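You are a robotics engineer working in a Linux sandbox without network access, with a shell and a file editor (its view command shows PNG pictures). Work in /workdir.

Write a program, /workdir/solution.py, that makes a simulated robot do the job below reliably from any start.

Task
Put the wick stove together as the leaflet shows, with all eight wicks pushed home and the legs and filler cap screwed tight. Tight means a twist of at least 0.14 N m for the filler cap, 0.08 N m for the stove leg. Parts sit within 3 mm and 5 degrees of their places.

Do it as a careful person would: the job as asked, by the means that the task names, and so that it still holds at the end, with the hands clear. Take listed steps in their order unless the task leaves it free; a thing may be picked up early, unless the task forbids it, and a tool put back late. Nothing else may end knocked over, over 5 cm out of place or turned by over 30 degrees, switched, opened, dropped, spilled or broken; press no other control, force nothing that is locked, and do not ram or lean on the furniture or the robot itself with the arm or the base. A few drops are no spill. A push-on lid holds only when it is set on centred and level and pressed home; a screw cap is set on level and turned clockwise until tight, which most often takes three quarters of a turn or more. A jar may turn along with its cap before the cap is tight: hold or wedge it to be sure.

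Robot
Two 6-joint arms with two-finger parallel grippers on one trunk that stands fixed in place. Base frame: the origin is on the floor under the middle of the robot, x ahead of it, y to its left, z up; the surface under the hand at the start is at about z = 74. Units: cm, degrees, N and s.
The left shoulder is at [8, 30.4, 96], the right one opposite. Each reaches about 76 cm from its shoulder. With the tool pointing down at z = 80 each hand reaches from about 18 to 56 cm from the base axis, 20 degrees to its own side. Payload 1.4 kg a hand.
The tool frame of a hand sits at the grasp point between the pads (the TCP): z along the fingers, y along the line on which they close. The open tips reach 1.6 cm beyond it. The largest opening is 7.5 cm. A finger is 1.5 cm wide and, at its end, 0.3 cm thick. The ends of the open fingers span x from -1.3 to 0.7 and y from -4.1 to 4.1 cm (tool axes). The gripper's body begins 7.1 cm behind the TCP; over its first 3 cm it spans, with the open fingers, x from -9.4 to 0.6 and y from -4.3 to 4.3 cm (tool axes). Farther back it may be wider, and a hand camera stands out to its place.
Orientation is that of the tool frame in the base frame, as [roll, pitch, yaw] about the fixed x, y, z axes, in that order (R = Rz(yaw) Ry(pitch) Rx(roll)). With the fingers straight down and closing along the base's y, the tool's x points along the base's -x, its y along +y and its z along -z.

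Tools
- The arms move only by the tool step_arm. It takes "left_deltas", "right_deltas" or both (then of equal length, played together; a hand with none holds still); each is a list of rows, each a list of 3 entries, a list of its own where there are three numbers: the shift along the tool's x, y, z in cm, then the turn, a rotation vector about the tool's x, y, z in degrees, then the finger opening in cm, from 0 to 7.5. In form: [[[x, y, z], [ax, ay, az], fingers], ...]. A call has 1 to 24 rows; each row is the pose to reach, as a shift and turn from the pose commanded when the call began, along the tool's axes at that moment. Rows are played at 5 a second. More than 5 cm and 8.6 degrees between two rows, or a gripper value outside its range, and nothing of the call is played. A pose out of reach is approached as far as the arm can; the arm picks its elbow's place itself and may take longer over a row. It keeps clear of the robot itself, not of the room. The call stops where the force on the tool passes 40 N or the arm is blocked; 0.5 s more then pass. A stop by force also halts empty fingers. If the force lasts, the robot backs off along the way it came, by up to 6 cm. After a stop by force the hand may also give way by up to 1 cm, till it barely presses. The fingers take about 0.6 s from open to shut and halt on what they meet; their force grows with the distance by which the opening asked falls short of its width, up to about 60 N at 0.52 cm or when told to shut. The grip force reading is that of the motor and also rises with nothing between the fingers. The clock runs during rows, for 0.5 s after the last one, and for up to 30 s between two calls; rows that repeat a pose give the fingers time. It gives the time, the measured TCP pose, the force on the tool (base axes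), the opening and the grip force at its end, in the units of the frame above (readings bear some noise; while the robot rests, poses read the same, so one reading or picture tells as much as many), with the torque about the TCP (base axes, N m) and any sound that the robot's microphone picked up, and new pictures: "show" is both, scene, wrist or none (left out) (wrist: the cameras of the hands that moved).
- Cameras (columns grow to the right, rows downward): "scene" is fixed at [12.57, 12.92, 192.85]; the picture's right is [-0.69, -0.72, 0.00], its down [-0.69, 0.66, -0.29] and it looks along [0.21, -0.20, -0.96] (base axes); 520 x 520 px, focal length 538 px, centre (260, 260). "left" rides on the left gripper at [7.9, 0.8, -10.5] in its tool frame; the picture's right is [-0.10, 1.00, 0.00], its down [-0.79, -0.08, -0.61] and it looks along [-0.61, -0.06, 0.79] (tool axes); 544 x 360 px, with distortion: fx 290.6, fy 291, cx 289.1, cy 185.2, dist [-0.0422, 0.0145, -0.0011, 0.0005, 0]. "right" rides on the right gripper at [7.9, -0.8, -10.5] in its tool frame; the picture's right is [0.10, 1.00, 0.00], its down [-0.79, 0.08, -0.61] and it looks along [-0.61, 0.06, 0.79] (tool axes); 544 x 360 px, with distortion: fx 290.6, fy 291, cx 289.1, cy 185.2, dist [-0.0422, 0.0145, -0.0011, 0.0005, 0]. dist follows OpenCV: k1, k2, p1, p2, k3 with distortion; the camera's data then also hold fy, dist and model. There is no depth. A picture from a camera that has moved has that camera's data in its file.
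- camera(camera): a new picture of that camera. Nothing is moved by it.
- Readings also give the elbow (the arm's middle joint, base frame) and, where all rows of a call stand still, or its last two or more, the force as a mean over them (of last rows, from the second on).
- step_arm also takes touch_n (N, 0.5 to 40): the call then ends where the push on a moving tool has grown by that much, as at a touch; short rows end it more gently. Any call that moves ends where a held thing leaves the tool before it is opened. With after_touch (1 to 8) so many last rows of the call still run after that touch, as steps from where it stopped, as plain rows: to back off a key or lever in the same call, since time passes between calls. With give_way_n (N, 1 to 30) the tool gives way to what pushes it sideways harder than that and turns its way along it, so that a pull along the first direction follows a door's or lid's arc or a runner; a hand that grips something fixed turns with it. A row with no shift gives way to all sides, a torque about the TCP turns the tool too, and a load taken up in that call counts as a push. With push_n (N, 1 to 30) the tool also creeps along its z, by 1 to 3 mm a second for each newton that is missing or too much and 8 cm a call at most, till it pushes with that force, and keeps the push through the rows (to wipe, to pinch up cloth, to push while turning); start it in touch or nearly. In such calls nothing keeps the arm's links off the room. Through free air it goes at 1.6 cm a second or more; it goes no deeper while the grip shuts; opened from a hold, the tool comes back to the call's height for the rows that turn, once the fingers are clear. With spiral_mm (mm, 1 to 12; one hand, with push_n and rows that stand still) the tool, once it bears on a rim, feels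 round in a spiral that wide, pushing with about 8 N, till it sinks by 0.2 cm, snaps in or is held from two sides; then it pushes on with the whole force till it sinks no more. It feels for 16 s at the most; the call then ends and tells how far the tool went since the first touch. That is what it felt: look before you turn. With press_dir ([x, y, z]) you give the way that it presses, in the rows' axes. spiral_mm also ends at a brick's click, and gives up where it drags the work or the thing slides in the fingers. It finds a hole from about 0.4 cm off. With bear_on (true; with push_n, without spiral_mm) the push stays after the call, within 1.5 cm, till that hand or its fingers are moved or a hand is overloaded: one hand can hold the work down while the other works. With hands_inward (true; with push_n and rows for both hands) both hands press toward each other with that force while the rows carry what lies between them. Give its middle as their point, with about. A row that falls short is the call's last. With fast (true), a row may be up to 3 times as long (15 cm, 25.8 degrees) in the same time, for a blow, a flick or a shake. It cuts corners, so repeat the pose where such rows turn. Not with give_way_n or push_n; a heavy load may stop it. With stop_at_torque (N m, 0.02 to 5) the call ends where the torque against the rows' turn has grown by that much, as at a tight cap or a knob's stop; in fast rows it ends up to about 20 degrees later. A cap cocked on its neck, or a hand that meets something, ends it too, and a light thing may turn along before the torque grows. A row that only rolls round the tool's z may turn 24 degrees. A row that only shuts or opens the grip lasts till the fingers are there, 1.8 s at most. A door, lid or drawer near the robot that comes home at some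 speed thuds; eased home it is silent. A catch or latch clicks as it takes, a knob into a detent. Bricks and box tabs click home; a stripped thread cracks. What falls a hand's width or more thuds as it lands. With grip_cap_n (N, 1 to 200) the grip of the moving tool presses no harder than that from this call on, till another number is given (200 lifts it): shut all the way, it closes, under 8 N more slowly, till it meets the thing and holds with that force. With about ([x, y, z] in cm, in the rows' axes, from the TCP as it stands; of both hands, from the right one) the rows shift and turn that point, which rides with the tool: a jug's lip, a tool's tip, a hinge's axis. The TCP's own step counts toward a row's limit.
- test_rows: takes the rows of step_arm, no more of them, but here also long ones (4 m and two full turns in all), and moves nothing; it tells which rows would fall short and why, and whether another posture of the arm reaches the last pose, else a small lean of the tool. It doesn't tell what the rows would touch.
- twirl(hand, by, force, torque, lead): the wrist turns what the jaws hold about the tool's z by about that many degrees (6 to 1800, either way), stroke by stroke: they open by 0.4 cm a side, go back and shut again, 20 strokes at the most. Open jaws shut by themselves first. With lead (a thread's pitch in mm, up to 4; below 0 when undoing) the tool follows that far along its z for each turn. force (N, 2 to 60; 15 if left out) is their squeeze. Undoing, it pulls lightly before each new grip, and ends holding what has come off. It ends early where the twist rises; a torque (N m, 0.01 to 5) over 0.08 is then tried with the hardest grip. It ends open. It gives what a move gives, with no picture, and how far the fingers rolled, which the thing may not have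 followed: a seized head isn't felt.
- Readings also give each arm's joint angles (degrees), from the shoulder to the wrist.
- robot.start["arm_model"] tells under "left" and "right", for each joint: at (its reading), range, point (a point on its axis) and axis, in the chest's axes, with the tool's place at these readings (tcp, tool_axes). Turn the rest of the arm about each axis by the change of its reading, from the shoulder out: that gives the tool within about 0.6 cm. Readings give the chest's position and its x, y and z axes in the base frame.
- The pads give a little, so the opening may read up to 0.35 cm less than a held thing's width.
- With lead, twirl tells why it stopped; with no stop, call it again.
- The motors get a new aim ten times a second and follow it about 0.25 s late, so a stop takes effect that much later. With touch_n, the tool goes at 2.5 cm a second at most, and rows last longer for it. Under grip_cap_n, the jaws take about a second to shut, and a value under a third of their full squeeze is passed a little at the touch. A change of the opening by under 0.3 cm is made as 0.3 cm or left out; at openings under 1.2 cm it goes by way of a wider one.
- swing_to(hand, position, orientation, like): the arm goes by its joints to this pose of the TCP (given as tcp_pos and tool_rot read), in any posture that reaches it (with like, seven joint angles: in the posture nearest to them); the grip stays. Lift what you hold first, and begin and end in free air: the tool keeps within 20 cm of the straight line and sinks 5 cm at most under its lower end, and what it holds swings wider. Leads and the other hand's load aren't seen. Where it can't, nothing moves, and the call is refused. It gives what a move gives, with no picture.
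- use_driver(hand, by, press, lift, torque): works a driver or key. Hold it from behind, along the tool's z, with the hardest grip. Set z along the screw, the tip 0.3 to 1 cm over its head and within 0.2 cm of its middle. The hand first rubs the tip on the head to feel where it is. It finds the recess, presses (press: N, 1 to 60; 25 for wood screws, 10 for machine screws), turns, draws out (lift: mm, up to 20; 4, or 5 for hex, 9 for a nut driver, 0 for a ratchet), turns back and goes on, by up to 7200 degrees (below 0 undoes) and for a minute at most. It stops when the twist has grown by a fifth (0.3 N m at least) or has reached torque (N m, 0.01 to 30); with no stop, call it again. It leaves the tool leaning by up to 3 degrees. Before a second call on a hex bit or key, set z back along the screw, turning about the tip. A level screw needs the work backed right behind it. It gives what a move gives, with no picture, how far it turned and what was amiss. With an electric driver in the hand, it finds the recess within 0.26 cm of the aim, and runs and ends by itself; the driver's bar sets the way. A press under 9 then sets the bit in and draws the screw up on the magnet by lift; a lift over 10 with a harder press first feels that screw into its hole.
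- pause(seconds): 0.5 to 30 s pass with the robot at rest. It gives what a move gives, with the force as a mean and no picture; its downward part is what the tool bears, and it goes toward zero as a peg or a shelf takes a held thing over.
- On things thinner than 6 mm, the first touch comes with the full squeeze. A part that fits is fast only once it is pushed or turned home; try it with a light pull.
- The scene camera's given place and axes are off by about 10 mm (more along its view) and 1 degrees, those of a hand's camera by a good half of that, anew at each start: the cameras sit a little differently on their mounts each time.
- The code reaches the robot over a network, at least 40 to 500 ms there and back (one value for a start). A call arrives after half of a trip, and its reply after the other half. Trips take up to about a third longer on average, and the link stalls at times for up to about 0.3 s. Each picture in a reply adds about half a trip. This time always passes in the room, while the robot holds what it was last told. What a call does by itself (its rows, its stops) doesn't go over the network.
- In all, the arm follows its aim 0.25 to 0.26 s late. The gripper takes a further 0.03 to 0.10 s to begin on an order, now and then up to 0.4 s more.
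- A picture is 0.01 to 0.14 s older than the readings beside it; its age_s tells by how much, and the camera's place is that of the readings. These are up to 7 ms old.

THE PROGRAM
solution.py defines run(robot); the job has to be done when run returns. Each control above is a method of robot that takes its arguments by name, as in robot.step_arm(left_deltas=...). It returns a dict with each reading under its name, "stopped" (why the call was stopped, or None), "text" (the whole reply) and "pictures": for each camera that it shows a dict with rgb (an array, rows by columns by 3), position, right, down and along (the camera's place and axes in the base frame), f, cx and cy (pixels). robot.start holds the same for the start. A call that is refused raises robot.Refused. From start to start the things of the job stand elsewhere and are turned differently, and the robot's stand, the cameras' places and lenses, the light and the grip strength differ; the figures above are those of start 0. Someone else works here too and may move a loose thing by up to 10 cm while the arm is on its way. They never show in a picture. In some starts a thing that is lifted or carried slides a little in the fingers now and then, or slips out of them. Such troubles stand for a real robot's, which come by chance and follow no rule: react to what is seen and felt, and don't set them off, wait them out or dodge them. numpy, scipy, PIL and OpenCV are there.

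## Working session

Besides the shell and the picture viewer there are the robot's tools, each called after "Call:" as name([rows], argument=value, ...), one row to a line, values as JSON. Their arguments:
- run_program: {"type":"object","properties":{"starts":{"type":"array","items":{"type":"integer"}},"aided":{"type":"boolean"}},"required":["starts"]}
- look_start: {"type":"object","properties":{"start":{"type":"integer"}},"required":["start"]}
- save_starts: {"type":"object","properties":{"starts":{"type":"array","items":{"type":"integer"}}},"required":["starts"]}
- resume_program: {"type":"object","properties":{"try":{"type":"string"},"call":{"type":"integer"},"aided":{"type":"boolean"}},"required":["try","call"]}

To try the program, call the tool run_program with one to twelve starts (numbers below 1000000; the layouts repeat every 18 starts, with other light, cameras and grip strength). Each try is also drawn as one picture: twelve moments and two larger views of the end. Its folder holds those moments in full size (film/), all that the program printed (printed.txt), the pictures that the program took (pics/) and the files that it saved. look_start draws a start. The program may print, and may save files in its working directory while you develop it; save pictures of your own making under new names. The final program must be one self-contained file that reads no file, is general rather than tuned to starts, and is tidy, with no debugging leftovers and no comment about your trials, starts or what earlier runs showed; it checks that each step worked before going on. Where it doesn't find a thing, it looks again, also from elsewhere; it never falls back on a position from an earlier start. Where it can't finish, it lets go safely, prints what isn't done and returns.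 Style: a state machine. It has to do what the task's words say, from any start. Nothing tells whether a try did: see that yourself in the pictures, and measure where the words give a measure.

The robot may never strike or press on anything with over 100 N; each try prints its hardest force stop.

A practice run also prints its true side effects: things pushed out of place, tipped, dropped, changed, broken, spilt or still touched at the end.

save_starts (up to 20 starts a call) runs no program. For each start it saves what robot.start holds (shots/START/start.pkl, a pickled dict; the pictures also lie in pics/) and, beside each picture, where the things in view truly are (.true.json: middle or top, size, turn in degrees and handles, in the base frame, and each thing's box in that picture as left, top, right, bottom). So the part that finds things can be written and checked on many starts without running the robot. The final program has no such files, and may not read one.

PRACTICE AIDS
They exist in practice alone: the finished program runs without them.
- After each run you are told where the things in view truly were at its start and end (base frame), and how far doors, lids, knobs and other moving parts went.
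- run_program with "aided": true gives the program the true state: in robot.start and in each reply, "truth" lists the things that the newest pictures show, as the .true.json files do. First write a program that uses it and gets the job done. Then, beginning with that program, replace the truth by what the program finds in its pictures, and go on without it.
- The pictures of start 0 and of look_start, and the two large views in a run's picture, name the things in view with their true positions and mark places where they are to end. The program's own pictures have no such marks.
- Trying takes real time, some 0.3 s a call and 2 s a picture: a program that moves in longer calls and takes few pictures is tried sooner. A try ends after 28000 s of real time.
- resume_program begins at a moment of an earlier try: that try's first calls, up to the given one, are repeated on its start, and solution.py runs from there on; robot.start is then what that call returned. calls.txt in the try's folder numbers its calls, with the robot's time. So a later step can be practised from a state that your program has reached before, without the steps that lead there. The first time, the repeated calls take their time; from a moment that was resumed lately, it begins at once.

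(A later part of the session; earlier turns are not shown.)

```bash
cd /workdir && cat src/20_vision.py
```

```text
# ---------------------------------------------------------------------------------------------
# Shapes and their edges in a picture
# ---------------------------------------------------------------------------------------------

# Materials. At an edge, the one listed first tells which change of colour to look for.
# Cast iron shows light where it faces up, and dark elsewhere.
(FINGER, HOLE, COTTON, RED, GREEN, BRASS, PAPER, LIP, BORE, INSIDE, LIT, IRON, MESH, SHEET, STEEL, WOOD,
 NOTHING, CAST) = range(18)
CONTRAST = {FINGER: (-0.5, -0.5, -0.5), HOLE: (-0.6, -0.4, 0.0), (COTTON, WOOD): (-0.7, -0.2, 1.5),
            RED: (0.6, -1.0, 0.0), GREEN: (-1.0, 0.9, 0.0), BRASS: (0.45, 0.35, -1.0),
            PAPER: (0.3, 0.3, 0.3), LIP: (0.4, 0.4, 0.4), INSIDE: (-0.4, -0.4, -0.2),
            LIT: (0.6, -1.8, 1.3), IRON: (-0.5, -0.5, 0.0), MESH: (-0.4, -0.4, -0.2),
            WOOD: (1.0, -0.3, -0.7), (GREEN, BRASS): (-1.0, 0.5, 0.5), (LIT, IRON): (0.4, 0.4, 0.4),
            (COTTON, GREEN): (1.0, -0.9, 0.3), (COTTON, BRASS): (-0.45, -0.35, 1.0)}
BRIGHT_LINE = (0.0, 0.0, 0.0, 1.0)

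# Colours, as ranges of log(red / green), log(blue / green) and log(brightness) against the table's.
COLOURS = {COTTON: ((0.045, 0.21), (-0.15, 0.14), (-0.45, 2)), LIP: ((0.04, 0.17), (-0.09, 0.16), (-0.6, 2)),
           LIT: ((0.04, 0.18), (0.015, 0.17), (-0.8, 0.45)), IRON: ((0.035, 0.19), (0.0, 0.18), (-3, -0.2)),
           BRASS: ((0.1, 0.6), (-2, -0.55), (-3, 2)), RED: ((0.55, 3), (-0.6, 0.2), (-3, 2)),
           GREEN: ((-2, -0.2), (-0.45, 0.05), (-3, 2)), WOOD: ((0.17, 0.45), (-0.48, -0.16), (-3, 2))}
COMMON_TINTS = np.array([(0, 0), (0.28, -0.29), (0.09, 0.07)])  # table, wood and grey
TABLE_TINT = np.array([-0.08, -0.07])


def contrast_table():
    table = np.zeros((NOTHING + 1, NOTHING + 1, 4), np.float32)
    for a, b in itertools.combinations(range(NOTHING + 1), 2):
        table[a, b, :3] = CONTRAST.get((a, b), CONTRAST.get(a, 0.0))
        table[b, a] = -table[a, b]
    return table


EDGE_CONTRAST = contrast_table()


class Shape:
    """Turned surfaces with axes along z, and flat faces, each of some material."""

    def __init__(self, step=0.3):
        self.step = step
        self.cones = np.zeros((0, 8))
        self.triangles = np.zeros((0, 3, 3))
        self.triangle_material = np.zeros(0, int)
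        self.creases = np.zeros((0, 6))
        self.glints = np.zeros((0, 6))

    def circle(self, radius, z, at=(0, 0)):
        count = int(np.clip(2 * np.pi * radius / self.step, 14, 100))
        a = np.arange(count) * 360.0 / count
        return np.stack([at[0] + radius * cosd(a), at[1] + radius * sind(a), z + 0 * a,
                         -sind(a), cosd(a), 0 * a], 1)

    def bead(self, radius, z):
        """Adds a rolled rim, which shows as a bright line."""
        self.glints = np.vstack([self.glints, self.circle(radius, z)])
        return self

    def turned(self, profile, material, at=(0, 0), inner=None, creased=True):
        """Adds the surface of a profile of (radius, z), listed from the foot up and inwards."""
        for (r0, z0), (r1, z1) in zip(profile, profile[1:]):
            z1 += 1e-3 * (z0 == z1)
            row = [at[0], at[1], r0, z0, r1, z1, material, material if inner is None else inner]
            self.cones = np.vstack([self.cones, row])
        self.creases = np.vstack([self.creases] + [self.circle(r, z, at) for r, z in profile if r and creased])
        return self

    def face(self, corners, material):
        """Adds a flat face; all of it must be in sight from its first corner."""
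        P = np.array(corners, float)
        fan = [[P[0], P[i], P[i + 1]] for i in range(1, len(P) - 1)]
        self.triangles = np.concatenate([self.triangles, fan])
        self.triangle_material = np.r_[self.triangle_material, [material] * len(fan)]
        for a, b in zip(P, np.roll(P, -1, 0)):
            count = int(np.clip(round(norm(b - a) / self.step), 1, 40))
            share = (np.arange(count)[:, None] + 0.5) / count
            line = np.c_[a + share * (b - a), np.tile(unit(b - a), (count, 1))]
            self.creases = np.vstack([self.creases, line])
        self.creases = self.creases[np.unique(self.creases[:, :3].round(3), axis=0, return_index=True)[1]]
        return self

    def loft(self, sections, material):
        """Adds the solid that joins cross-sections with equally many corners."""
        self.face(sections[0], material).face(sections[-1], material)
        for A, B in zip(sections, sections[1:]):
            for i in range(len(A)):
                self.face([A[i - 1], A[i], B[i], B[i - 1]], material)
        return self

    def box(self, low, high, material, T=np.eye(4)):
        plan = [(low[0], low[1]), (high[0], low[1]), (high[0], high[1]), (low[0], high[1])]
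        return self.loft([apply(T, [(x, y, z) for x, y in plan]) for z in (low[2], high[2])], material)

    def cast(self, eye, rays, up):
        """Distance to, and material of, what each ray meets first."""
        depths, materials = [np.full((len(rays), 1), 1e6)], [np.full((len(rays), 1), NOTHING)]
        if len(self.cones):
            cx, cy, r0, z0, r1, z1, outer, inner = self.cones.T
            slope = (r1 - r0) / (z1 - z0)
            ox, oy, r = eye[0] - cx, eye[1] - cy, r0 + slope * (eye[2] - z0)
            dx, dy, dz = rays[:, :1], rays[:, 1:2], rays[:, 2:]
            a = dx * dx + dy * dy - (slope * dz) ** 2
            b = ox * dx + oy * dy - r * slope * dz
            square = b * b - a * (ox * ox + oy * oy - r * r)
            root = np.sqrt(np.maximum(square, 0))
            for sign, material in ((-1, outer), (1, inner)):
                t = (sign * root - b) / a
                z = eye[2] + t * dz
                depths.append(np.where((square > 0) & (t > 0) & ((z - z0) * (z - z1) <= 0), t, np.inf))
                materials.append(np.broadcast_to(material.astype(int), t.shape))
        if len(self.triangles):
            V = self.triangles - eye
            normals = np.cross(V, np.roll(V, -1, 1))
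            volume = (V[:, 0] * normals[:, 1]).sum(1)
            sides = np.einsum("rk,tek->ert", rays, normals * np.sign(volume)[:, None, None])
            depths.append(np.where(sides.min(0) >= 0, np.abs(volume) / (sides.sum(0) + 1e-12), np.inf))
            shade = np.where(np.abs(unit(normals.sum(1)) @ up) > 0.7, LIT, IRON)
            material = np.where(self.triangle_material == CAST, shade, self.triangle_material)
            materials.append(np.broadcast_to(material, depths[-1].shape))
        depths, materials = np.hstack(depths), np.hstack(materials)
        first = np.arange(len(rays)), depths.argmin(1)
        return depths[first], materials[first]

    def outline(self, eye):
        """Points and directions of all glints, all creases and the turned surfaces' flanks."""
        lines = [self.glints, self.creases]
        for cx, cy, r0, z0, r1, z1, _, _ in self.cones:
            count = int(abs(z1 - z0) / self.step)
            slope = (r1 - r0) / (z1 - z0)
            cosine = (r0 + slope * (eye[2] - z0)) / np.hypot(eye[0] - cx, eye[1] - cy)
            if count == 0 or abs(cosine) >= 1:
                continue
            share = (np.arange(count)[:, None] + 0.5) / count
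            for sign in (-1, 1):
                a = heading(eye - (cx, cy, 0)) + sign * np.degrees(np.arccos(cosine))
                foot, top = polar(r0, a, z0), polar(r1, a, z1)
                lines.append(np.c_[(cx, cy, 0) + foot + share * (top - foot),
                                   np.tile(unit(top - foot), (count, 1))])
        lines = np.vstack(lines)
        return lines[:, :3], lines[:, 3:]


class Body:
    """A shape at a pose."""

    def __init__(self, shape, T):
        self.shape, self.T = shape, T

    @property
    def place(self):
        return self.T[:3, 3]

    def cast(self, eye, rays):
        return self.shape.cast(apply(inverse(self.T), eye), rays @ self.T[:3, :3], self.T[2, :3])


class Shot:
    """A picture, the pose T of its camera, and the robot's own parts that show in it."""

    def __init__(self, picture, T, fingers):
        self.rgb = cv2.GaussianBlur(np.asarray(picture["rgb"], np.float32), (0, 0), 0.7)
        self.focal = np.array([picture["f"], picture.get("fy", picture["f"])], float)
        self.centre = np.array([picture["cx"], picture["cy"]], float)
        self.lens = np.array(picture.get("dist", np.zeros(5)), float)
        self.size = np.array(self.rgb.shape[1::-1])
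        self.T = T
        self.fingers = [(f.shape, inverse(self.T) @ f.T) for f in fingers]
        light = cv2.GaussianBlur(self.rgb.mean(2), (0, 0), 4)[..., None] + 40
        self.slopes = [cv2.Sobel(self.rgb, cv2.CV_32F, *d) * 20 / light for d in ((1, 0), (0, 1))]
        self.relief = self.rgb.min(2) * 100 / light[..., 0]
        self.tints, self.maps = balanced_tints(self.rgb), {}

    @property
    def eye(self):
        return self.T[:3, 3]

    def from_pose(self, T, fingers=None):
        """The same picture with its camera at another pose."""
        shot = copy.copy(self)
        shot.T = T
        if fingers is not None:
            shot.fingers = [(f.shape, inverse(T) @ f.T) for f in fingers]
        return shot

    def own_parts(self):
        return [Body(shape, self.T @ T) for shape, T in self.fingers]

    def project(self, X):
        Y = apply(inverse(self.T), X)
        depth = np.maximum(Y[..., 2], 0.1)
        x, y = Y[..., 0] / depth, Y[..., 1] / depth
        k1, k2, p1, p2, _ = self.lens
        r2 = x * x + y * y
        gain = 1 + k1 * r2 + k2 * r2 * r2
        bent = np.stack([x * gain + 2 * p1 * x * y + p2 * (r2 + 2 * x * x),
                         y * gain + 2 * p2 * x * y + p1 * (r2 + 2 * y * y)], -1)
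        return bent * self.focal + self.centre

    def rays(self, pixels):
        flat = (np.asarray(pixels, float).reshape(-1, 1, 2) - self.centre) / self.focal
        flat = cv2.undistortPoints(flat, np.eye(3), self.lens)[:, 0] if len(flat) else flat[:, 0]
        return unit(np.c_[flat, np.ones(len(flat))]) @ self.T[:3, :3].T

    def shows(self, pixels, margin=3):
        return ((pixels > margin) & (pixels < self.size - 1 - margin)).all(-1)

    def likeness(self, material):
        """How far each pixel has the material's colour, from 0 to 1."""
        if material not in self.maps:
            low, high = np.array(COLOURS[material], np.float32).T
            inside = np.minimum(self.tints - low, high - self.tints) / np.float32((0.04, 0.04, 0.2))
            self.maps[material] = np.clip(0.5 + inside.min(2), 0, 1)
        return self.maps[material]

    def beside_fingers(self):
        """1 for the pixels that do not show the camera's own gripper."""
        if FINGER not in self.maps:
            pixels = np.stack(np.meshgrid(*(np.arange(2, n, 4) for n in self.size)), -1)
            free = cast_all(self.own_parts(), self.eye, self.rays(pixels))[1] == NOTHING
            free = cv2.erode(free.reshape(pixels.shape[:2]).astype(np.float32), np.ones((3, 3), np.uint8))
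            self.maps[FINGER] = cv2.resize(free, self.size, interpolation=cv2.INTER_NEAREST)
        return self.maps[FINGER]

    def beside_cloth(self):
        """1 for the pixels that show no blue checked cloth."""
        blue = (self.tints[..., 1] > 0.22).astype(np.float32)
        return 1 - cv2.morphologyEx(cv2.medianBlur(blue, 3), cv2.MORPH_CLOSE, np.ones((29, 29), np.uint8))

    def edge_strength(self, pixels, normals, contrast):
        """How well the picture at pixels [edge, trial] shows each edge's change of colour."""
        sx, sy = (sample(s, pixels) for s in self.slopes)
        across = sx * normals[:, None, :1] + sy * normals[:, None, 1:]
        known = np.abs(contrast).sum(1)[:, None] > 0
        strength = np.where(known, (across * contrast[:, None, :3]).sum(-1), 0.6 * norm(across))
        glint = contrast[:, 3] > 0
        if glint.any():
            a, b, c = (sample(self.relief, pixels[glint] + d * normals[glint, None]) for d in (-2, 0, 2))
            strength[glint] = b - 0.5 * (a + c) - 0.25 * np.abs(a - c)
        return strength


def balanced_tints(rgb):
    """The colours of a picture, freed of the camera's cast and gain."""
    logs = np.log(rgb + 8)
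    tints = np.stack([logs[..., 0] - logs[..., 1], logs[..., 2] - logs[..., 1], logs.mean(2)], 2)
    some = tints[::8, ::8].reshape(-1, 3)
    casts = TABLE_TINT + np.array(list(itertools.product(np.arange(-0.06, 0.061, 0.015), repeat=2)))
    near = np.stack([np.exp(-(cdist(casts + tint, some[:, :2]) / 0.025) ** 2) for tint in COMMON_TINTS])
    best = np.sqrt(near.mean(2)).sum(0).argmax()
    weights = near[:2, best].sum(0) + 1e-6
    return tints - np.float32([*casts[best], np.average(some[:, 2], weights=weights)])


def stated_camera(picture):
    U, _, Vt = np.linalg.svd(np.stack([picture["right"], picture["down"], picture["along"]], 1))
    return pose(picture["position"], U @ Vt)


def sample(image, pixels):
    """Image values at pixels [n, m, 2]; 0 outside the image."""
    pixels = np.clip(pixels, -9, 9999).astype(np.float32)
    return cv2.remap(image, pixels[..., 0], pixels[..., 1], cv2.INTER_LINEAR)


def cast_all(bodies, eye, rays):
    depths, materials = (np.array(v) for v in zip(*[b.cast(eye, rays) for b in bodies]))
    first = depths.argmin(0), np.arange(len(rays))
    return depths[first], materials[first]


class Edges:
    """The points at which some bodies should show an edge in a shot."""

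    def __init__(self, shot, bodies, others=()):
        self.shot = shot
        scene = [*bodies, *others, *shot.own_parts()]
        outlines = [(b.T, *b.shape.outline(apply(inverse(b.T), shot.eye))) for b in bodies]
        X = np.vstack([apply(T, points) for T, points, _ in outlines])
        along = np.vstack([directions @ T[:3, :3].T for T, _, directions in outlines])
        glint = np.concatenate([np.arange(len(o[1])) < len(b.shape.glints) for b, o in zip(bodies, outlines)])
        keep = shot.shows(shot.project(X))
        X, along, glint = X[keep], along[keep], glint[keep]
        keep = cast_all(scene, shot.eye, unit(X - shot.eye))[0] > norm(X - shot.eye) - 0.06
        X, along, glint = X[keep], along[keep], glint[keep]
        pixels = shot.project(X)
        normals = unit((shot.project(X + 0.01 * along) - pixels)[:, ::-1] * (1, -1))
        probes = pixels + np.array([-1.6, -0.1, 0.1, 1.6])[:, None, None] * normals
        m = cast_all(scene, shot.eye, shot.rays(probes))[1].reshape(4, -1)
        keep = (m[0] == m[1]) & (m[2] == m[3]) & (m[1] != m[2]) | glint
        if shot.fingers:
            keep &= m.min(0) != FINGER
        self.X, self.normals, self.sides = X[keep], normals[keep], m[1:3].T[keep]
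        self.contrast = np.where(glint[:, None], BRIGHT_LINE, EDGE_CONTRAST[m[2], m[1]])[keep]

    def __len__(self):
        return len(self.X)

    def thinned(self, count):
        keep = np.unique(np.linspace(0, len(self) - 1, min(count, len(self))).astype(int))
        self.X, self.normals, self.sides, self.contrast = (
            values[keep] for values in (self.X, self.normals, self.sides, self.contrast))
        return self

    def scores(self, pixels):
        """Mean clipped edge strength for trial places pixels [edge, trial]."""
        return np.clip(self.shot.edge_strength(pixels, self.normals, self.contrast), -10, 25).mean(0)

    def colour_scores(self, pixels, material, likeness):
        """How far the material's colour lies on its side of the outline, and only there."""
        side = np.diff((self.sides == material).astype(int))[:, 0]
        step = 1.8 * (side[:, None] * self.normals)[side != 0, None]
        if len(step) == 0:
            return np.zeros(pixels.shape[1])
        inner, outer = (sample(likeness, pixels[side != 0] + d) for d in (step, -1.5 * step))
        return (inner - outer).mean(0)

    def best_shift(self, reach):
        """The shift of the whole outline in the picture that matches best."""
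        steps = np.arange(-reach, reach + 1, 2.0 if reach > 12 else 1.0)
        shifts = np.stack(np.meshgrid(steps, steps), -1).reshape(-1, 2)
        few = copy.copy(self).thinned(120)
        scores = few.scores(self.shot.project(few.X)[:, None] + shifts)
        return shifts[np.argmax(scores * (1 - 0.1 * (norm(shifts) / reach) ** 2))]

    def search(self, pixels, reach):
        """The strongest edge near each of the pixels along its normal: place and strength."""
        steps = np.arange(-reach - 0.5, reach + 0.51, 0.5)
        trials = pixels[:, None] + steps[:, None] * self.normals[:, None]
        strength = self.shot.edge_strength(trials, self.normals, self.contrast)
        i = np.clip((strength * np.exp(-0.5 * (steps / reach) ** 2)).argmax(1), 1, len(steps) - 2)
        a, b, c = (strength[np.arange(len(i)), i + k] for k in (-1, 0, 1))
        offset = steps[i] + 0.5 * np.clip(0.5 * (a - c) / np.minimum(a - 2 * b + c, -1e-6), -1, 1)
        return pixels + offset[:, None] * self.normals, b


class Fit:
    """The outcome of a fit: the motion that it made, and how well the edges then agree."""

    def __init__(self, motion, agreement, points):
        self.motion, self.agreement, self.points = motion, agreement, points

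    def good(self, agreement=0.5, points=15):
        return self.agreement >= agreement and self.points >= points


def fit(shots, bodies, spread, others=(), frame=None, jump=0, reaches=(5, 3.5, 2.5, 2, 2)):
    """Moves the bodies together till their edges lie on those in the shots.

    spread: how far they may be off, as three shifts along and three turns about frame's axes.
    jump: how far off they may be in all or each of the pictures, in pixels, if more than the first reach.
    """
    frame = pose(bodies[0].place) if frame is None else frame
    start = [b.T for b in bodies]
    spread, x = np.asarray(spread, float), np.zeros(6)
    jumps = dict(zip(shots, np.broadcast_to(jump, len(shots))))
    motion, agreement, count = np.eye(4), 0.0, 0
    for turn, reach in enumerate(reaches):
        if turn in (0, 1, 3):
            sets = [e for e in (Edges(s, bodies, others) for s in shots) if len(e) >= 4]
            local = [apply(inverse(motion @ frame), e.X) for e in sets]
        if not sets:
            return Fit(motion, 0.0, 0)
        targets, clear = [], []
        for e, P in zip(sets, local):
            shift = e.best_shift(jumps[e.shot]) if jumps[e.shot] and turn == 0 else 0.0
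            found, strength = e.search(e.shot.project(apply(motion @ frame, P)) + shift, reach)
            targets.append(found)
            clear.append(np.clip((strength - 2) / 10, 0, 1))
        clear = np.concatenate(clear)
        weights = clear * np.concatenate([np.full(len(e), min(1.0, 60 / len(e))) for e in sets])
        for inner in range(4):
            F = motion @ frame
            rows, errors = [], []
            for e, P, found in zip(sets, local, targets):
                X = apply(F, P)
                pixels = e.shot.project(X)
                pull = np.stack([((e.shot.project(X + 0.01 * axis) - pixels) * e.normals).sum(1) / 0.01
                                 for axis in F[:3, :3].T], 1)
                rows.append(np.c_[pull, np.radians(np.cross(P, pull))])
                errors.append(((found - pixels) * e.normals).sum(1))
            J, errors = np.vstack(rows), np.concatenate(errors)
            tolerance = max(0.8, reach / 4) + (np.max(jump) if turn == inner == 0 else 0)
            w = weights / (1 + (errors / tolerance) ** 2) / 0.7 ** 2
            x += np.linalg.solve(J.T @ (J * w[:, None]) + np.diag(spread ** -2),
                                 J.T @ (w * errors) - x / spread ** 2)
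            motion = frame @ pose(x[:3], from_rotvec(x[3:])) @ inverse(frame)
        for b, T in zip(bodies, start):
            b.T = motion @ T
        count, share = len(errors), np.concatenate([np.full(len(e), min(1.0, 40 / len(e))) for e in sets])
        agreement = float(np.average((np.abs(errors) < 1.2) & (clear > 0.25 * clear.max()), weights=share))
    return Fit(motion, agreement, count)


def match(shots, bodies, spread, enough=0.7, tries=5, frame=None, jump=0, **options):
    """Fits from several starting poses within the spread and keeps the best outcome."""
    frame = pose(bodies[0].place) if frame is None else frame
    start, best = [b.T for b in bodies], Fit(np.eye(4), -1.0, 0)
    chance = np.random.default_rng(1)
    for scatter, leap in [(0, 1), (0, 0.3)] + [(1, 1)] * (tries - 1):
        x = chance.uniform(-1, 1, 6) * spread * scatter
        nudge = frame @ pose(x[:3], from_rotvec(x[3:])) @ inverse(frame)
        for b, T in zip(bodies, start):
            b.T = nudge @ T
        outcome = fit(shots, bodies, spread, frame=nudge @ frame, jump=np.multiply(jump, leap), **options)
        if outcome.agreement > best.agreement:
            best = Fit(outcome.motion @ nudge, outcome.agreement, outcome.points)
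        if best.agreement >= enough:
            break
    for b, T in zip(bodies, start):
        b.T = best.motion @ T
    return best


SCAN_STEP, SCAN_TILE, FARTHEST = 0.3, 20, 65.0


def grid(low, high):
    x, y = (np.arange(a, b, SCAN_STEP) for a, b in zip(low[:2], high[:2]))
    return np.stack(np.meshgrid(x, y, [TABLE], indexing="ij"), -1)[:, :, 0]


class Cover:
    """What hides places from a camera: all within the outlines of some things, and what lies behind others."""

    def __init__(self, outlined, blocks):
        self.hulls, self.blocks = [apply(thing.T, thing.kind.hull) for thing in outlined], blocks

    def free(self, shot):
        """1 for the pixels that show neither the gripper nor one of the outlined things."""
        free = shot.beside_fingers().copy()
        for points in self.hulls:
            points = points[apply(inverse(shot.T), points)[:, 2] > 2]
            if len(points) > 2:
                corners = cv2.convexHull(np.clip(shot.project(points), -3000, 3000).astype(np.int32))
                cv2.fillConvexPoly(free, corners, 0)
                cv2.polylines(free, [corners], True, 0, 5)
        return free

    def sight(self, shot, points, free=None):
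        """How well each of a grid of points can be made out, from 0 to 1."""
        free = self.free(shot) if free is None else free
        pixels, distance = shot.project(points), norm(points - shot.eye)
        clear = (sample(free, pixels) > 0.5) & shot.shows(pixels, 10) & (distance < FARTHEST)
        for block in self.blocks:
            back = inverse(block.T)
            clear[clear] = ~block.kind.solid.hides(apply(back, shot.eye), apply(back, points[clear]))
        return clear * np.minimum(1, 32 / distance) ** 2


class Sketch:
    """What is looked for in a search: a shape in some postures, a point on it and its colour there."""

    def __init__(self, shape, mark, colour, least, turns=(0,), posture=np.eye(4)):
        self.shape, self.mark, self.colour, self.least = shape, np.array(mark, float), colour, least
        self.postures = [pose(R=rot_z(a)) @ posture for a in turns]

    def scan(self, shot, likeness, posture, places, wanted):
        """How well a shot shows the sketch at those of a grid of places that are wanted."""
        scores = np.zeros(places.shape[:2], np.float32)
        bare = shot.from_pose(shot.T, ())
        for i, j in itertools.product(*(range(0, n, SCAN_TILE) for n in places.shape[:2])):
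            part = np.s_[i:i + SCAN_TILE, j:j + SCAN_TILE]
            if wanted[part].any():
                spots = places[part][wanted[part]]
                edges = Edges(bare, [Body(self.shape, shifted(posture, spots.mean(0)))]).thinned(40)
                if len(edges) >= 8:
                    pixels = shot.project(edges.X[:, None] + (spots - spots.mean(0)))
                    sharp = np.clip(edges.scores(pixels) / 12, 0, 1)
                    fitting = sharp if self.colour is None else edges.colour_scores(pixels, self.colour, likeness)
                    scores[part][wanted[part]] = np.sqrt(sharp * np.maximum(fitting, 0))
        return cv2.dilate(scores, np.ones((5, 5), np.uint8))

    def evidence(self, shots, places, cover):
        """How well the shots together show each posture at each of the places, from 0 to 1."""
        total, count = np.zeros((len(self.postures), *places.shape[:2])), np.zeros(places.shape[:2])
        marks = places + apply(self.postures[0], self.mark)
        for shot in shots:
            free = cover.free(shot) * shot.beside_cloth()
            sight = cover.sight(shot, marks, free)
            likeness = free if self.colour is None else free * shot.likeness(self.colour)
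            wanted = sight * sample(cv2.dilate(likeness, np.ones((3, 3), np.uint8)), shot.project(marks)) > 0.1
            total += [sight * self.scan(shot, likeness, posture, places, wanted) for posture in self.postures]
            count += sight
        return np.array([cv2.GaussianBlur(t / (count + 0.5), (0, 0), 1) for t in total])
```

```bash
cd /workdir && cat src/25_parts.py; cat dev/cases.py; cat dev/shots.py
```

```text
# ---------------------------------------------------------------------------------------------
# The gripper and the parts. A part's frame lies in the middle of its foot, z up.
# ---------------------------------------------------------------------------------------------

# Cross-sections of a finger: front (x, z), back (x, z), and its inner and outer face's y.
FINGER_SECTIONS = [((0.53, 1.63), (-0.77, 1.46), 0.0, 0.28), ((0.54, -1.05), (-3.1, -1.14), 0.09, 0.75),
                   ((0.54, -4.92), (-5.77, -4.13), 0.33, 2.36), ((0.54, -6.0), (-8.2, -5.9), 0.42, 2.43)]
FINGER_SHAPES = {
    side: Shape(0.2).loft([[(xf, side * inner, zf), (xf, side * outer, zf),
                            (xb, side * (inner + 0.1), zb), (xb, side * inner, zb)]
                           for (xf, zf), (xb, zb), inner, outer in FINGER_SECTIONS], FINGER)
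    for side in (-1, 1)}
WIDEST = 7.5
PALM = Shape().box((-9.4, -7, -14), (0.9, 7, -5.6), FINGER)


def gripper_bodies(tool, opening):
    fingers = [Body(shape, tool @ pose((0, side * opening / 2, 0))) for side, shape in FINGER_SHAPES.items()]
    return fingers + [Body(PALM, tool)]


TUBES = [polar(3.36, 22.5 + 45 * k, 10.0) for k in range(8)]
STUDS = [polar(8.6, 120 * k, 6.8) for k in range(3)]
NECK = np.array([-7.92, 0.0, 6.67])
TANK_TOP = 5.62
WICK_FOOT, RING_FOOT = 2.0, 18.42
SLOTS = [pose(polar(8.41, 60 + 120 * k), rot_z(60 + 120 * k)) for k in range(3)]


def plain_tank_shape():
    shape = Shape(0.35).turned([(10.07, 0.54), (9.92, 5.26), (9.35, TANK_TOP), (0, TANK_TOP)], GREEN)
    return shape.turned([(5.28, TANK_TOP), (5.28, 6.25), (5.05, 6.4), (3.95, 6.4), (3.95, 7.5),
                         (2.3, 7.5), (2.3, 8.41), (0, 8.41)], STEEL)


def tank_shape():
    shape = plain_tank_shape()
    for x, y, z in TUBES:
        shape.turned([(0.57, 7.5), (0.57, z), (0.37, z)], BRASS, (x, y))
        shape.turned([(0.37, z), (0, z)], HOLE, (x, y))
    shape.turned([(1.05, TANK_TOP), (1.05, NECK[2]), (0.78, NECK[2])], BRASS, NECK)
    shape.turned([(0.78, NECK[2]), (0, NECK[2])], HOLE, NECK)
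    for x, y, z in STUDS:
        shape.turned([(0.32, TANK_TOP), (0.32, z), (0, z)], STEEL, (x, y))
    return shape


def sleeve_shape(foot, wall, mouth, height):
    return Shape().turned([(foot, 0.1), (wall, 0.45), (wall, height - 0.35), (mouth, height)], SHEET, inner=INSIDE)


def distant_sleeve_shape(radius, height):
    shape = Shape().turned([(radius - 0.1, 0), (radius - 0.1, height)], MESH, creased=False)
    shape.creases = shape.circle(radius - 0.05, 0)
    return shape.bead(radius, height)


def leg_shape():
    shape = Shape(0.25).turned([(0.7, 0), (0.7, 10.5), (0.8, 10.5), (0.8, 13)], STEEL)
    return shape.turned([(0.8, 13), (0.22, 13)], LIP).turned([(0.22, 13), (0.22, 14), (0, 14)], BORE)


def plain_ring_shape():
    return Shape(0.4).turned([(6.03, 0), (10.4, 0), (10.4, 0.33), (6.33, 0.33), (6.33, 1.6),
                              (6.03, 1.6), (6.03, 0)], IRON)


def ring_shape():
    shape = plain_ring_shape()
    for stud, slot in zip(STUDS, SLOTS):
        shape.turned([(0.35, 0.34), (0, 0.34)], BORE, stud)
        shape.box((-1.85, -0.76, 0.33), (1.82, 0.76, 1.19), IRON, slot)
        shape.face(apply(slot, [(1.56 * x, 0.49 * y, 1.2) for x, y in ((-1, -1), (1, -1), (1, 1), (-1, 1))]), HOLE)
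    return shape


def rack_shape():
    shape = Shape(0.4).box((-1.05, -14, 0), (1.05, 14, 3.5), WOOD)
    for hole in RACK_HOLES:
        shape.turned([(0.5, 3.51), (0, 3.51)], HOLE, hole[:2, 3])
    return shape


def rest_shape(material):
    half = [(1.5, 1.48), (2.2, 2.45), (2.2, 3.03)]
    profile = half + [(-x, z) for x, z in half[::-1]] + [(-1.5, 0), (1.5, 0)]
    return Shape(0.25).loft([[(x, y, z) for x, z in profile] for y in (-0.43, 0.43)], material)


class Solid:
    """Upright tubes (x, y, inner radius, outer radius, foot, top) and boxes (low, high)."""

    def __init__(self, tubes=(), boxes=()):
        self.tubes = np.array(tubes, float).reshape(-1, 6)
        self.boxes = np.array(boxes, float).reshape(-1, 2, 3)
        corners = [(np.hypot(x, y) + outer, 0, z) for x, y, _, outer, *ends in self.tubes for z in ends]
        self.extent = norm(np.array(corners + list(np.abs(self.boxes).max(1)))).max()

    def distance(self, P):
        beyond = []
        for x, y, inner, outer, foot, top in self.tubes:
            r = np.hypot(P[:, 0] - x, P[:, 1] - y)
            wall = np.maximum(r - outer, inner - r) if inner else r - outer
            beyond.append(np.stack([wall, np.maximum(foot - P[:, 2], P[:, 2] - top)], 1))
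        beyond += [np.maximum(low - P, P - high) for low, high in self.boxes]
        return np.min([norm(np.maximum(d, 0)) + np.minimum(d.max(1), 0) for d in beyond], 0)

    def hides(self, eye, P):
        """Whether one of the boxes stands between an eye and each of the points."""
        shares = (self.boxes[:, :, None] - eye) / (P - eye + 1e-9)
        near, far = shares.min(1).max(-1), shares.max(1).min(-1)
        return ((0 < near) & (near < np.minimum(far, 0.98))).any(0)

    def surface(self):
        """Points all over the outside."""
        points = []
        for x, y, _, outer, foot, top in self.tubes:
            angles = np.linspace(0, 360, int(np.clip(4 * outer, 4, 30)), endpoint=False)
            points += [polar(outer, a, z) + (x, y, 0) for a in angles
                       for z in np.linspace(foot, top, 2 + int((top - foot) / 2.5))]
        for low, high in self.boxes:
            points += list(itertools.product(*zip(low, high)))
        return np.array(points)


class Grip:
    """A way to hold a part: the tool's pose in the part's frame, and how wide the part is there."""

    def __init__(self, point, depth, yaw, pitch, width, room=1.6, cost=0.0, posture=np.eye(4), skew=0.0, roll=0.0):
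        """With the part in a posture, the fingers' middle passes through the point, and ends a depth below it.

        With a skew or roll they come in that far turned, and the part turns into line as they close.
        """
        point, R = apply(posture, point), tool_rotation(yaw, pitch)
        lowest = max(-(R @ corner)[2] for corner in ((0.53, 0, 1.63), (-0.77, 0, 1.46)))
        spot = min((lowest - depth) / cosd(pitch), 1.1)
        place = point - R @ (-0.1 - 0.25 * (1.1 - spot), 0, spot)
        place[2] = point[2] - depth + lowest
        askew = about(point, rot_z(yaw + skew) @ rot_x(roll) @ rot_z(-yaw))
        self.T, self.hold = inverse(posture) @ askew @ pose(place, R), inverse(pose(place, R)) @ posture
        self.rough = False
        self.width, self.slack = width, 2 * abs(sind(skew)) + abs(sind(roll))
        self.opening = min(WIDEST, width + self.slack + room)
        self.cost = cost + abs(pitch - 10) / 10 + (skew / 12) ** 2 + (roll / 10) ** 2


class Kind:
    """What is known of a sort of part beforehand."""

    def __init__(self, name, shape, solid, grips=(), turns=15, rough_grips=(), reversible=False, guises=()):
        """The part is alike after each of the turns and, if reversible, upside down.

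        Rough grips only serve to get it out of a corner. In other light it may look like one of its guises.
        """
        self.name, self.shape, self.solid, self.grips, self.rough_grips = name, shape, solid, grips, rough_grips
        self.turns, self.reversible = [pose(R=rot_z(a)) for a in range(0, 360, turns)], reversible
        self.round, self.guises = turns <= 15, [shape, *guises]
        for grip in rough_grips:
            grip.rough = True
        self.hull = solid.surface()
        self.height = self.hull[:, 2].max()
        self.radius = norm(self.hull[:, :2]).max()
        self.halo = np.array([polar(self.radius + 1.2, a, z) for a in range(0, 360, 45) for z in (0, self.height / 3)])
        self.lying = lying(self.radius if self.round else self.hull[:, 1].max(), self.height / 2)

    def alike(self, T):
        """All poses that cannot be told from the given one."""
        ends = (0, 180) if self.reversible and tilt(T) > 45 else (0,)
        return [T @ about(self.height / 2 * UP, rot_y(a)) @ turn for a in ends for turn in self.turns]


class Thing(Body):
    """Something on the table."""

    def __init__(self, kind, T):
        super().__init__(kind.shape, T)
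        self.kind, self.fitted, self.lost = kind, False, False

    @property
    def middle(self):
        return apply(self.T, self.kind.height / 2 * UP)


def rod(radius, height, inner=0.0):
    return Solid(tubes=[(0, 0, inner, radius, 0, height)])


def grips_across(z, depth, width, room=1.6):
    return [Grip((0, 0, z), depth, 0, pitch, width, room) for pitch in PITCHES]


def grips_on_wall(radius, z, depth, width, room, places=(90,)):
    return [Grip(polar(radius, place, z), depth, place + way, pitch, width, room)
            for place in places for way in (-90, 90) for pitch in PITCHES]


def lying(height, middle):
    """The posture of a part on its side, with its axis at a height and its middle over the place."""
    return pose(height * UP, rot_x(90)) @ pose(-middle * UP)


def grips_lying(z, depth, width, room=1.6):
    """Grips near the top of a part that lies on its side, with which it can be set upright."""
    return [Grip((0, 0, z), depth, yaw, pitch, width, room, 3.0, lying(0, 0))
            for yaw, pitches in ((90, (45, 35, 15)), (-90, (-40, -30, -20, -10))) for pitch in pitches]


def rough_grips_lying(heights, depth, width):
    return [Grip((0, 0, z), depth, yaw, pitch, width, 1.2, 0.0, lying(0, 0), skew)
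            for z in heights for yaw in (-90, 90) for pitch in ROUGH_PITCHES for skew in (-25, 0, 25)]


def rough_rest_grips():
    faces = [Grip((x, 0, 2.7 - abs(roll) / 75), 0.4, 0, pitch, 0.85, 1.1, abs(x), skew=skew, roll=roll)
             for x in (-1.4, 0, 1.4) for roll in range(-30, 31, 15)
             for skew in range(-50, 51, 10) for pitch in ROUGH_PITCHES]
    ends = [Grip((0, 0, 2.72), 0.4, 90, pitch, 4.4, 1.1, 2.0, skew=skew)
            for skew in (-12, 0, 12) for pitch in ROUGH_PITCHES]
    flat = [Grip((0, 0, z), 0.25, yaw, pitch, width, 1.0, 0.0, lying(0, 0), skew)
            for z, yaw, width in ((1.5, 0, 3.03), (1.5, 180, 3.03), (2.72, 90, 4.4), (2.72, -90, 4.4),
                                  (0.8, 90, 3.0), (0.8, -90, 3.0))
            for skew in (-20, -10, 0, 10, 20) for pitch in ROUGH_PITCHES]
    return faces + ends + flat


def wooden(name, low, high, fittings=()):
    return Kind(name, Shape(0.5).box(low, high, WOOD), Solid(boxes=[(low, high), *fittings]), turns=360)


def leaflet_kind(half=21.0, length=33.0, lean=22.0):
    back, top = length * sind(lean), length * cosd(lean)
    shape = Shape(1.0).face([(0, -half, 0), (0, half, 0), (back, half, top), (back, -half, top)], PAPER)
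    steps = [((back * k / 6, -half, 0), (2 * back, half, top * (k + 1) / 6)) for k in range(6)]
    return Kind("leaflet", shape, Solid(boxes=steps), turns=360)


PITCHES, ROUGH_PITCHES = range(-20, 61, 10), range(-30, 60, 5)
LEAFLET = leaflet_kind()
WICK_BOARD = wooden("board of the wicks", (-16.5, -14.5, 0), (16.5, 14.5, 1), [((-5.3, -13.8, 1), (-3.6, -3.2, 2.4))])
RING_BOARD = wooden("board of the ring", (-16.5, -13, 0), (16.5, 13, 1),
                    [((-4.6, y - 0.6, 1), (14.6, y + 0.6, 2.2)) for y in (-4.7, 4.7)])
RACK_HOLES = [pose((0, 3.5 * (3.5 - k), 0)) for k in range(8)]
RACK = Kind("rack", rack_shape(), Solid(boxes=[((-1.05, -14, 0), (1.05, 14, 3.5))]), turns=360)
UNSEEN = Kind("things not yet seen", None, Solid(boxes=[((-28, -70, 0), (22, 70, 15)), ((15, -30, 0), (35, 30, 31))]))
TANK = Kind("tank", tank_shape(), Solid(
    [(0, 0, 0, 10, 0, TANK_TOP), (0, 0, 0, 5.3, 5, 6.4), (0, 0, 0, 3.95, 6, 10), (*NECK[:2], 0, 1.05, 5, 6.7)]
    + [(x, y, 0, 0.32, 5, z) for x, y, z in STUDS]), turns=360)
TANK_NECK = Kind("neck", None, rod(1.05, 1.0), grips_across(0.6, 0.4, 2.1))
CAP = Kind("filler cap", Shape(0.2).turned([(1.45, 0), (1.47, 1.38), (1.1, 1.59), (0, 1.6)], BRASS), rod(1.5, 1.6),
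           grips_across(0.85, 0.5, 3.0))
WICK = Kind("wick", Shape().turned([(0, 0), (0.28, 0), (0.4, 0.3), (0.4, 10.2), (0.3, 10.4), (0, 10.4)], COTTON),
            rod(0.4, 10.4), grips_across(9.45, 0.4, 0.8, 1.4) + grips_lying(9.6, 0.25, 0.8, 1.4),
            rough_grips=rough_grips_lying((2, 5.2), 0.25, 0.8), reversible=True)
NARROW = Kind("narrow sleeve", sleeve_shape(2.6, 2.56, 2.45, 6.95), rod(2.65, 7.0),
              grips_across(6.0, 1.0, 5.2))
SPREADER = Kind("flame spreader", Shape(0.2).turned(
    [(2.3, 0), (2.3, 0.62), (2.9, 0.62), (2.9, 0.82), (0.65, 0.82), (0.65, 2.6), (0, 2.6)], BRASS),
    Solid([(0, 0, 0, 2.9, 0, 0.85), (0, 0, 0, 0.65, 0, 2.6)]), grips_across(1.85, 0.7, 1.3))
WIDE = Kind("wide sleeve", sleeve_shape(4.37, 4.29, 4.2, 9.72), rod(4.35, 9.8, 4.15),
            grips_on_wall(4.25, 8.8, 0.9, 0.2, 1.3))
CASING = Kind("casing", Shape(0.4).turned([(5.54, 0.4), (5.54, 12.5)], RED, inner=INSIDE),
              rod(5.6, 12.5, 5.4), grips_on_wall(5.5, 11.5, 0.8, 0.2, 1.3))
LEG = Kind("leg", leg_shape(), Solid([(0, 0, 0, 0.8, 0, 13), (0, 0, 0, 0.22, 13, 14)]),
           grips_across(12.0, 1.0, 1.55, 1.2) + grips_lying(11.8, 0.5, 1.55, 1.2),
           rough_grips=rough_grips_lying((3, 7, 11.8), 0.5, 1.45))
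RING = Kind("top ring", ring_shape(), Solid([(0, 0, 6.03, 10.4, 0, 0.35), (0, 0, 6.03, 6.33, 0, 1.6)] + [
    (*apply(slot, (x, 0, 0))[:2], 0, 0.9, 0, 1.2) for slot in SLOTS for x in (-1, 1)]),
            grips_on_wall(8.2, 0.25, 0.6, 4.37, 1.4, (-25, 0, 25)), turns=120)
REST = Kind("pan rest", rest_shape(IRON), Solid(boxes=[((-1.5, -0.43, 0), (1.5, 0.43, 2)),
                                                   ((-2.2, -0.43, 1.9), (2.2, 0.43, 3.03))]),
            grips_across(2.2, 0.8, 0.85)
            + [Grip((0, 0, 2.72), 0.6, 90, pitch, 4.4, cost=4.0) for pitch in PITCHES]
            + grips_lying(2.72, 0.25, 4.4), 180, rough_rest_grips(), guises=[rest_shape(CAST)])

COUNTS = {CASING: 1, WIDE: 1, NARROW: 1, SPREADER: 1, WICK: 8, LEG: 3, RING: 1, CAP: 1, REST: 3}
RACK_ON_BOARD = pose((-14.0, 0.25, 1.0))
LEG_STANDS = [pose((-12.5, y, 1.0)) for y in (9.7, 3.9, -1.9)]


SKETCHES = {
    TANK: [Sketch(plain_tank_shape(), (-6.5, 3.5, TANK_TOP), GREEN, 0.04)],
    LEAFLET: [Sketch(LEAFLET.shape, (2, 0, 5), None, 0.02, range(-12, 13, 2))],
    WICK_BOARD: [Sketch(WICK_BOARD.shape, (0, 0, 1), None, 0.04, (-2, 0, 2))],
    RING_BOARD: [Sketch(RING_BOARD.shape, (0, 0, 1), None, 0.04, (-2, 0, 2))],
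    CASING: [Sketch(Shape(0.4).turned([(5.5, 0), (5.5, 12.5)], RED), (0, 0, 7), RED, 0.1)],
    WIDE: [Sketch(distant_sleeve_shape(4.35, 9.8), (0, 0, 7), None, 0.12)],
    NARROW: [Sketch(distant_sleeve_shape(2.62, 7.0), (0, 0, 5), None, 0.15)],
    SPREADER: [Sketch(SPREADER.shape, (0, 0, 1), BRASS, 0.12)],
    WICK: [Sketch(WICK.shape, (0, 0, 5.2), COTTON, 0.2, range(0, 180, 6), WICK.lying)],
    LEG: [Sketch(LEG.shape, (0, 0, 7), None, 0.2), Sketch(LEG.shape, (0, 0, 7), None, 0.2, range(0, 180, 6), LEG.lying)],
    RING: [Sketch(plain_ring_shape(), (-8.3, 0, 0.3), IRON, 0.13, posture=pose(1.2 * UP))],
    CAP: [Sketch(CAP.shape, (0, 0, 1), BRASS, 0.13)],
    REST: [Sketch(REST.guises[1], (0, 0, 3.03), LIT, 0.21, range(0, 180, 15)),
           Sketch(REST.guises[1], (0, 0.43, 1.5), LIT, 0.23, range(0, 360, 20), REST.lying)]}
# lost-thing cases: (run, first call, last call, kind, true middle in the true frame)
exec(open('/workdir/dev/shots.py').read())
CASES={'r16':('27_16',856,864,'REST',(31.4,-44,74.5)),'r0':('27_0',816,824,'REST',(29.5,-57.4,74.5)),'w11':('27_11',247,254,'WICK',(62.1,2.1,74.4)),
 'l9':('24_9',602,610,'LEG',(67.6,4.1,74.7))}
def believed(run,w,p):
    s=int(run.split('_')[1]); T=pickle.load(open(rundir(run)+'/truth.pkl','rb')) if False else None
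    return np.array(p,float)
def case(name):
    run,a,b,kind,p=CASES[name]; w=world(run,[c for c in cps(run) if c<=a][-1]); lost=[t for t in w.things if t.lost]
    w.things=[t for t in w.things if not t.lost]; w.rack=[t for t in w.things if t.kind is RACK][0]; w.leaflet=[t for t in w.things if t.kind is LEAFLET][0]
    return w,shots_of(run,w,a,b),globals()[kind],np.array(p,float),lost
# shots_of(run,w,a,b): all shots taken between calls a and b, posed by the world w ; true_things(run,w)
exec(open('/workdir/dev/cp.py').read())
NAMES={'narrow pierced sleeve':NARROW,'flame spreader':SPREADER,'wide pierced sleeve':WIDE,'burner casing':CASING,'pan rest':REST,'filler cap':CAP,'top ring':RING,'stove leg':LEG,'cotton wick':WICK}
def cps(run): return sorted(int(f[:-4]) for f in os.listdir(rundir(run)+'/cp'))
def shots_of(run,w,a,b):
    F_of(run); s=int(run.split('_')[1]); st=pickle.load(open(f'/workdir/shots/{s}/start.pkl','rb')); L=FL(); L.state=dict(st); M={x:Hand(L,x).mount for x in ('left','right')}
    moves={}
    for l in open(rundir(run)+'/log.txt'):
        m=re.match(r'#(\d+) t\d+ (\w) .* o (\S+)',l)
        if m: moves[int(m[1])]=m[2],float(m[3])
    files=sorted(glob.glob(rundir(run)+'/pics/*.png'),key=lambda f:int(os.path.basename(f).split('_')[0])); op={'l':7.5,'r':7.5}; k=0; out=[]
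    for n in range(1,b+1):
        if n in moves: op[moves[n][0]]=moves[n][1]; continue
        if n>=a:
            side=files[k-NP[run]][:-4].split('_')[-1]; p=picture(run,(n,side,k)); h=w.hands[side=='right']; read=stated_camera(p)@inverse(M[side]); tool=true_pose(side,read,h.errors)
            sh=Shot(p,tool@h.mount,gripper_bodies(tool,op[side[0]])); sh.taken=h,read,op[side[0]]; sh.call=(n,side,k); out.append(sh)
        k+=1
    return out
def true_things(run,w):
    s=int(run.split('_')[1])%18; S=pickle.load(open(rundir(f'{16 if s<9 else 17}_{s}')+'/survey.pkl','rb')); seen=[]
    for t in S['truth']+[t for l in S['looks'] for t in l[3]]:
        if not any(t['name']==u['name'] and norm(np.array(t['centre'])-u['centre'])<.5 for u in seen): seen.append(t)
    tt=[t for t in seen if t['name']=='stove tank'][0]; M=w.tank.T@inverse(pose((*tt['centre'][:2],74),rot_z(tt['yaw']+90)))
    return [(NAMES[t['name']],apply(M,t['centre'])) for t in seen if t['name'] in NAMES]
def survey_of(run):
    """the world just before take_stock, and the survey's shots"""
    w=world(run,cps(run)[0]); L=open(rundir(run)+'/log.txt').read(); end=int(re.findall(r'\n#(\d+)',L.split('EV board')[0])[-1])+1
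    m=re.search(r'THING tank \[(.*?)\] \d+ (\S+)',L); p=np.array(m[1].split(),float)
    if norm(p[:2]-w.tank.place[:2])>.1: w.tank.T=pose((*p[:2],74),rot_z(float(m[2])))
    w.things=[w.tank,Thing(UNSEEN,pose(w.tank.place))]; w.boards=[]; w.blanks=[]; w.shunned=[]
    return w,shots_of(run,w,1,end)[-22:]
RUNS=[f'23_{s}' for s in range(8)]+[f'24_{s}' for s in range(8,16)]
```

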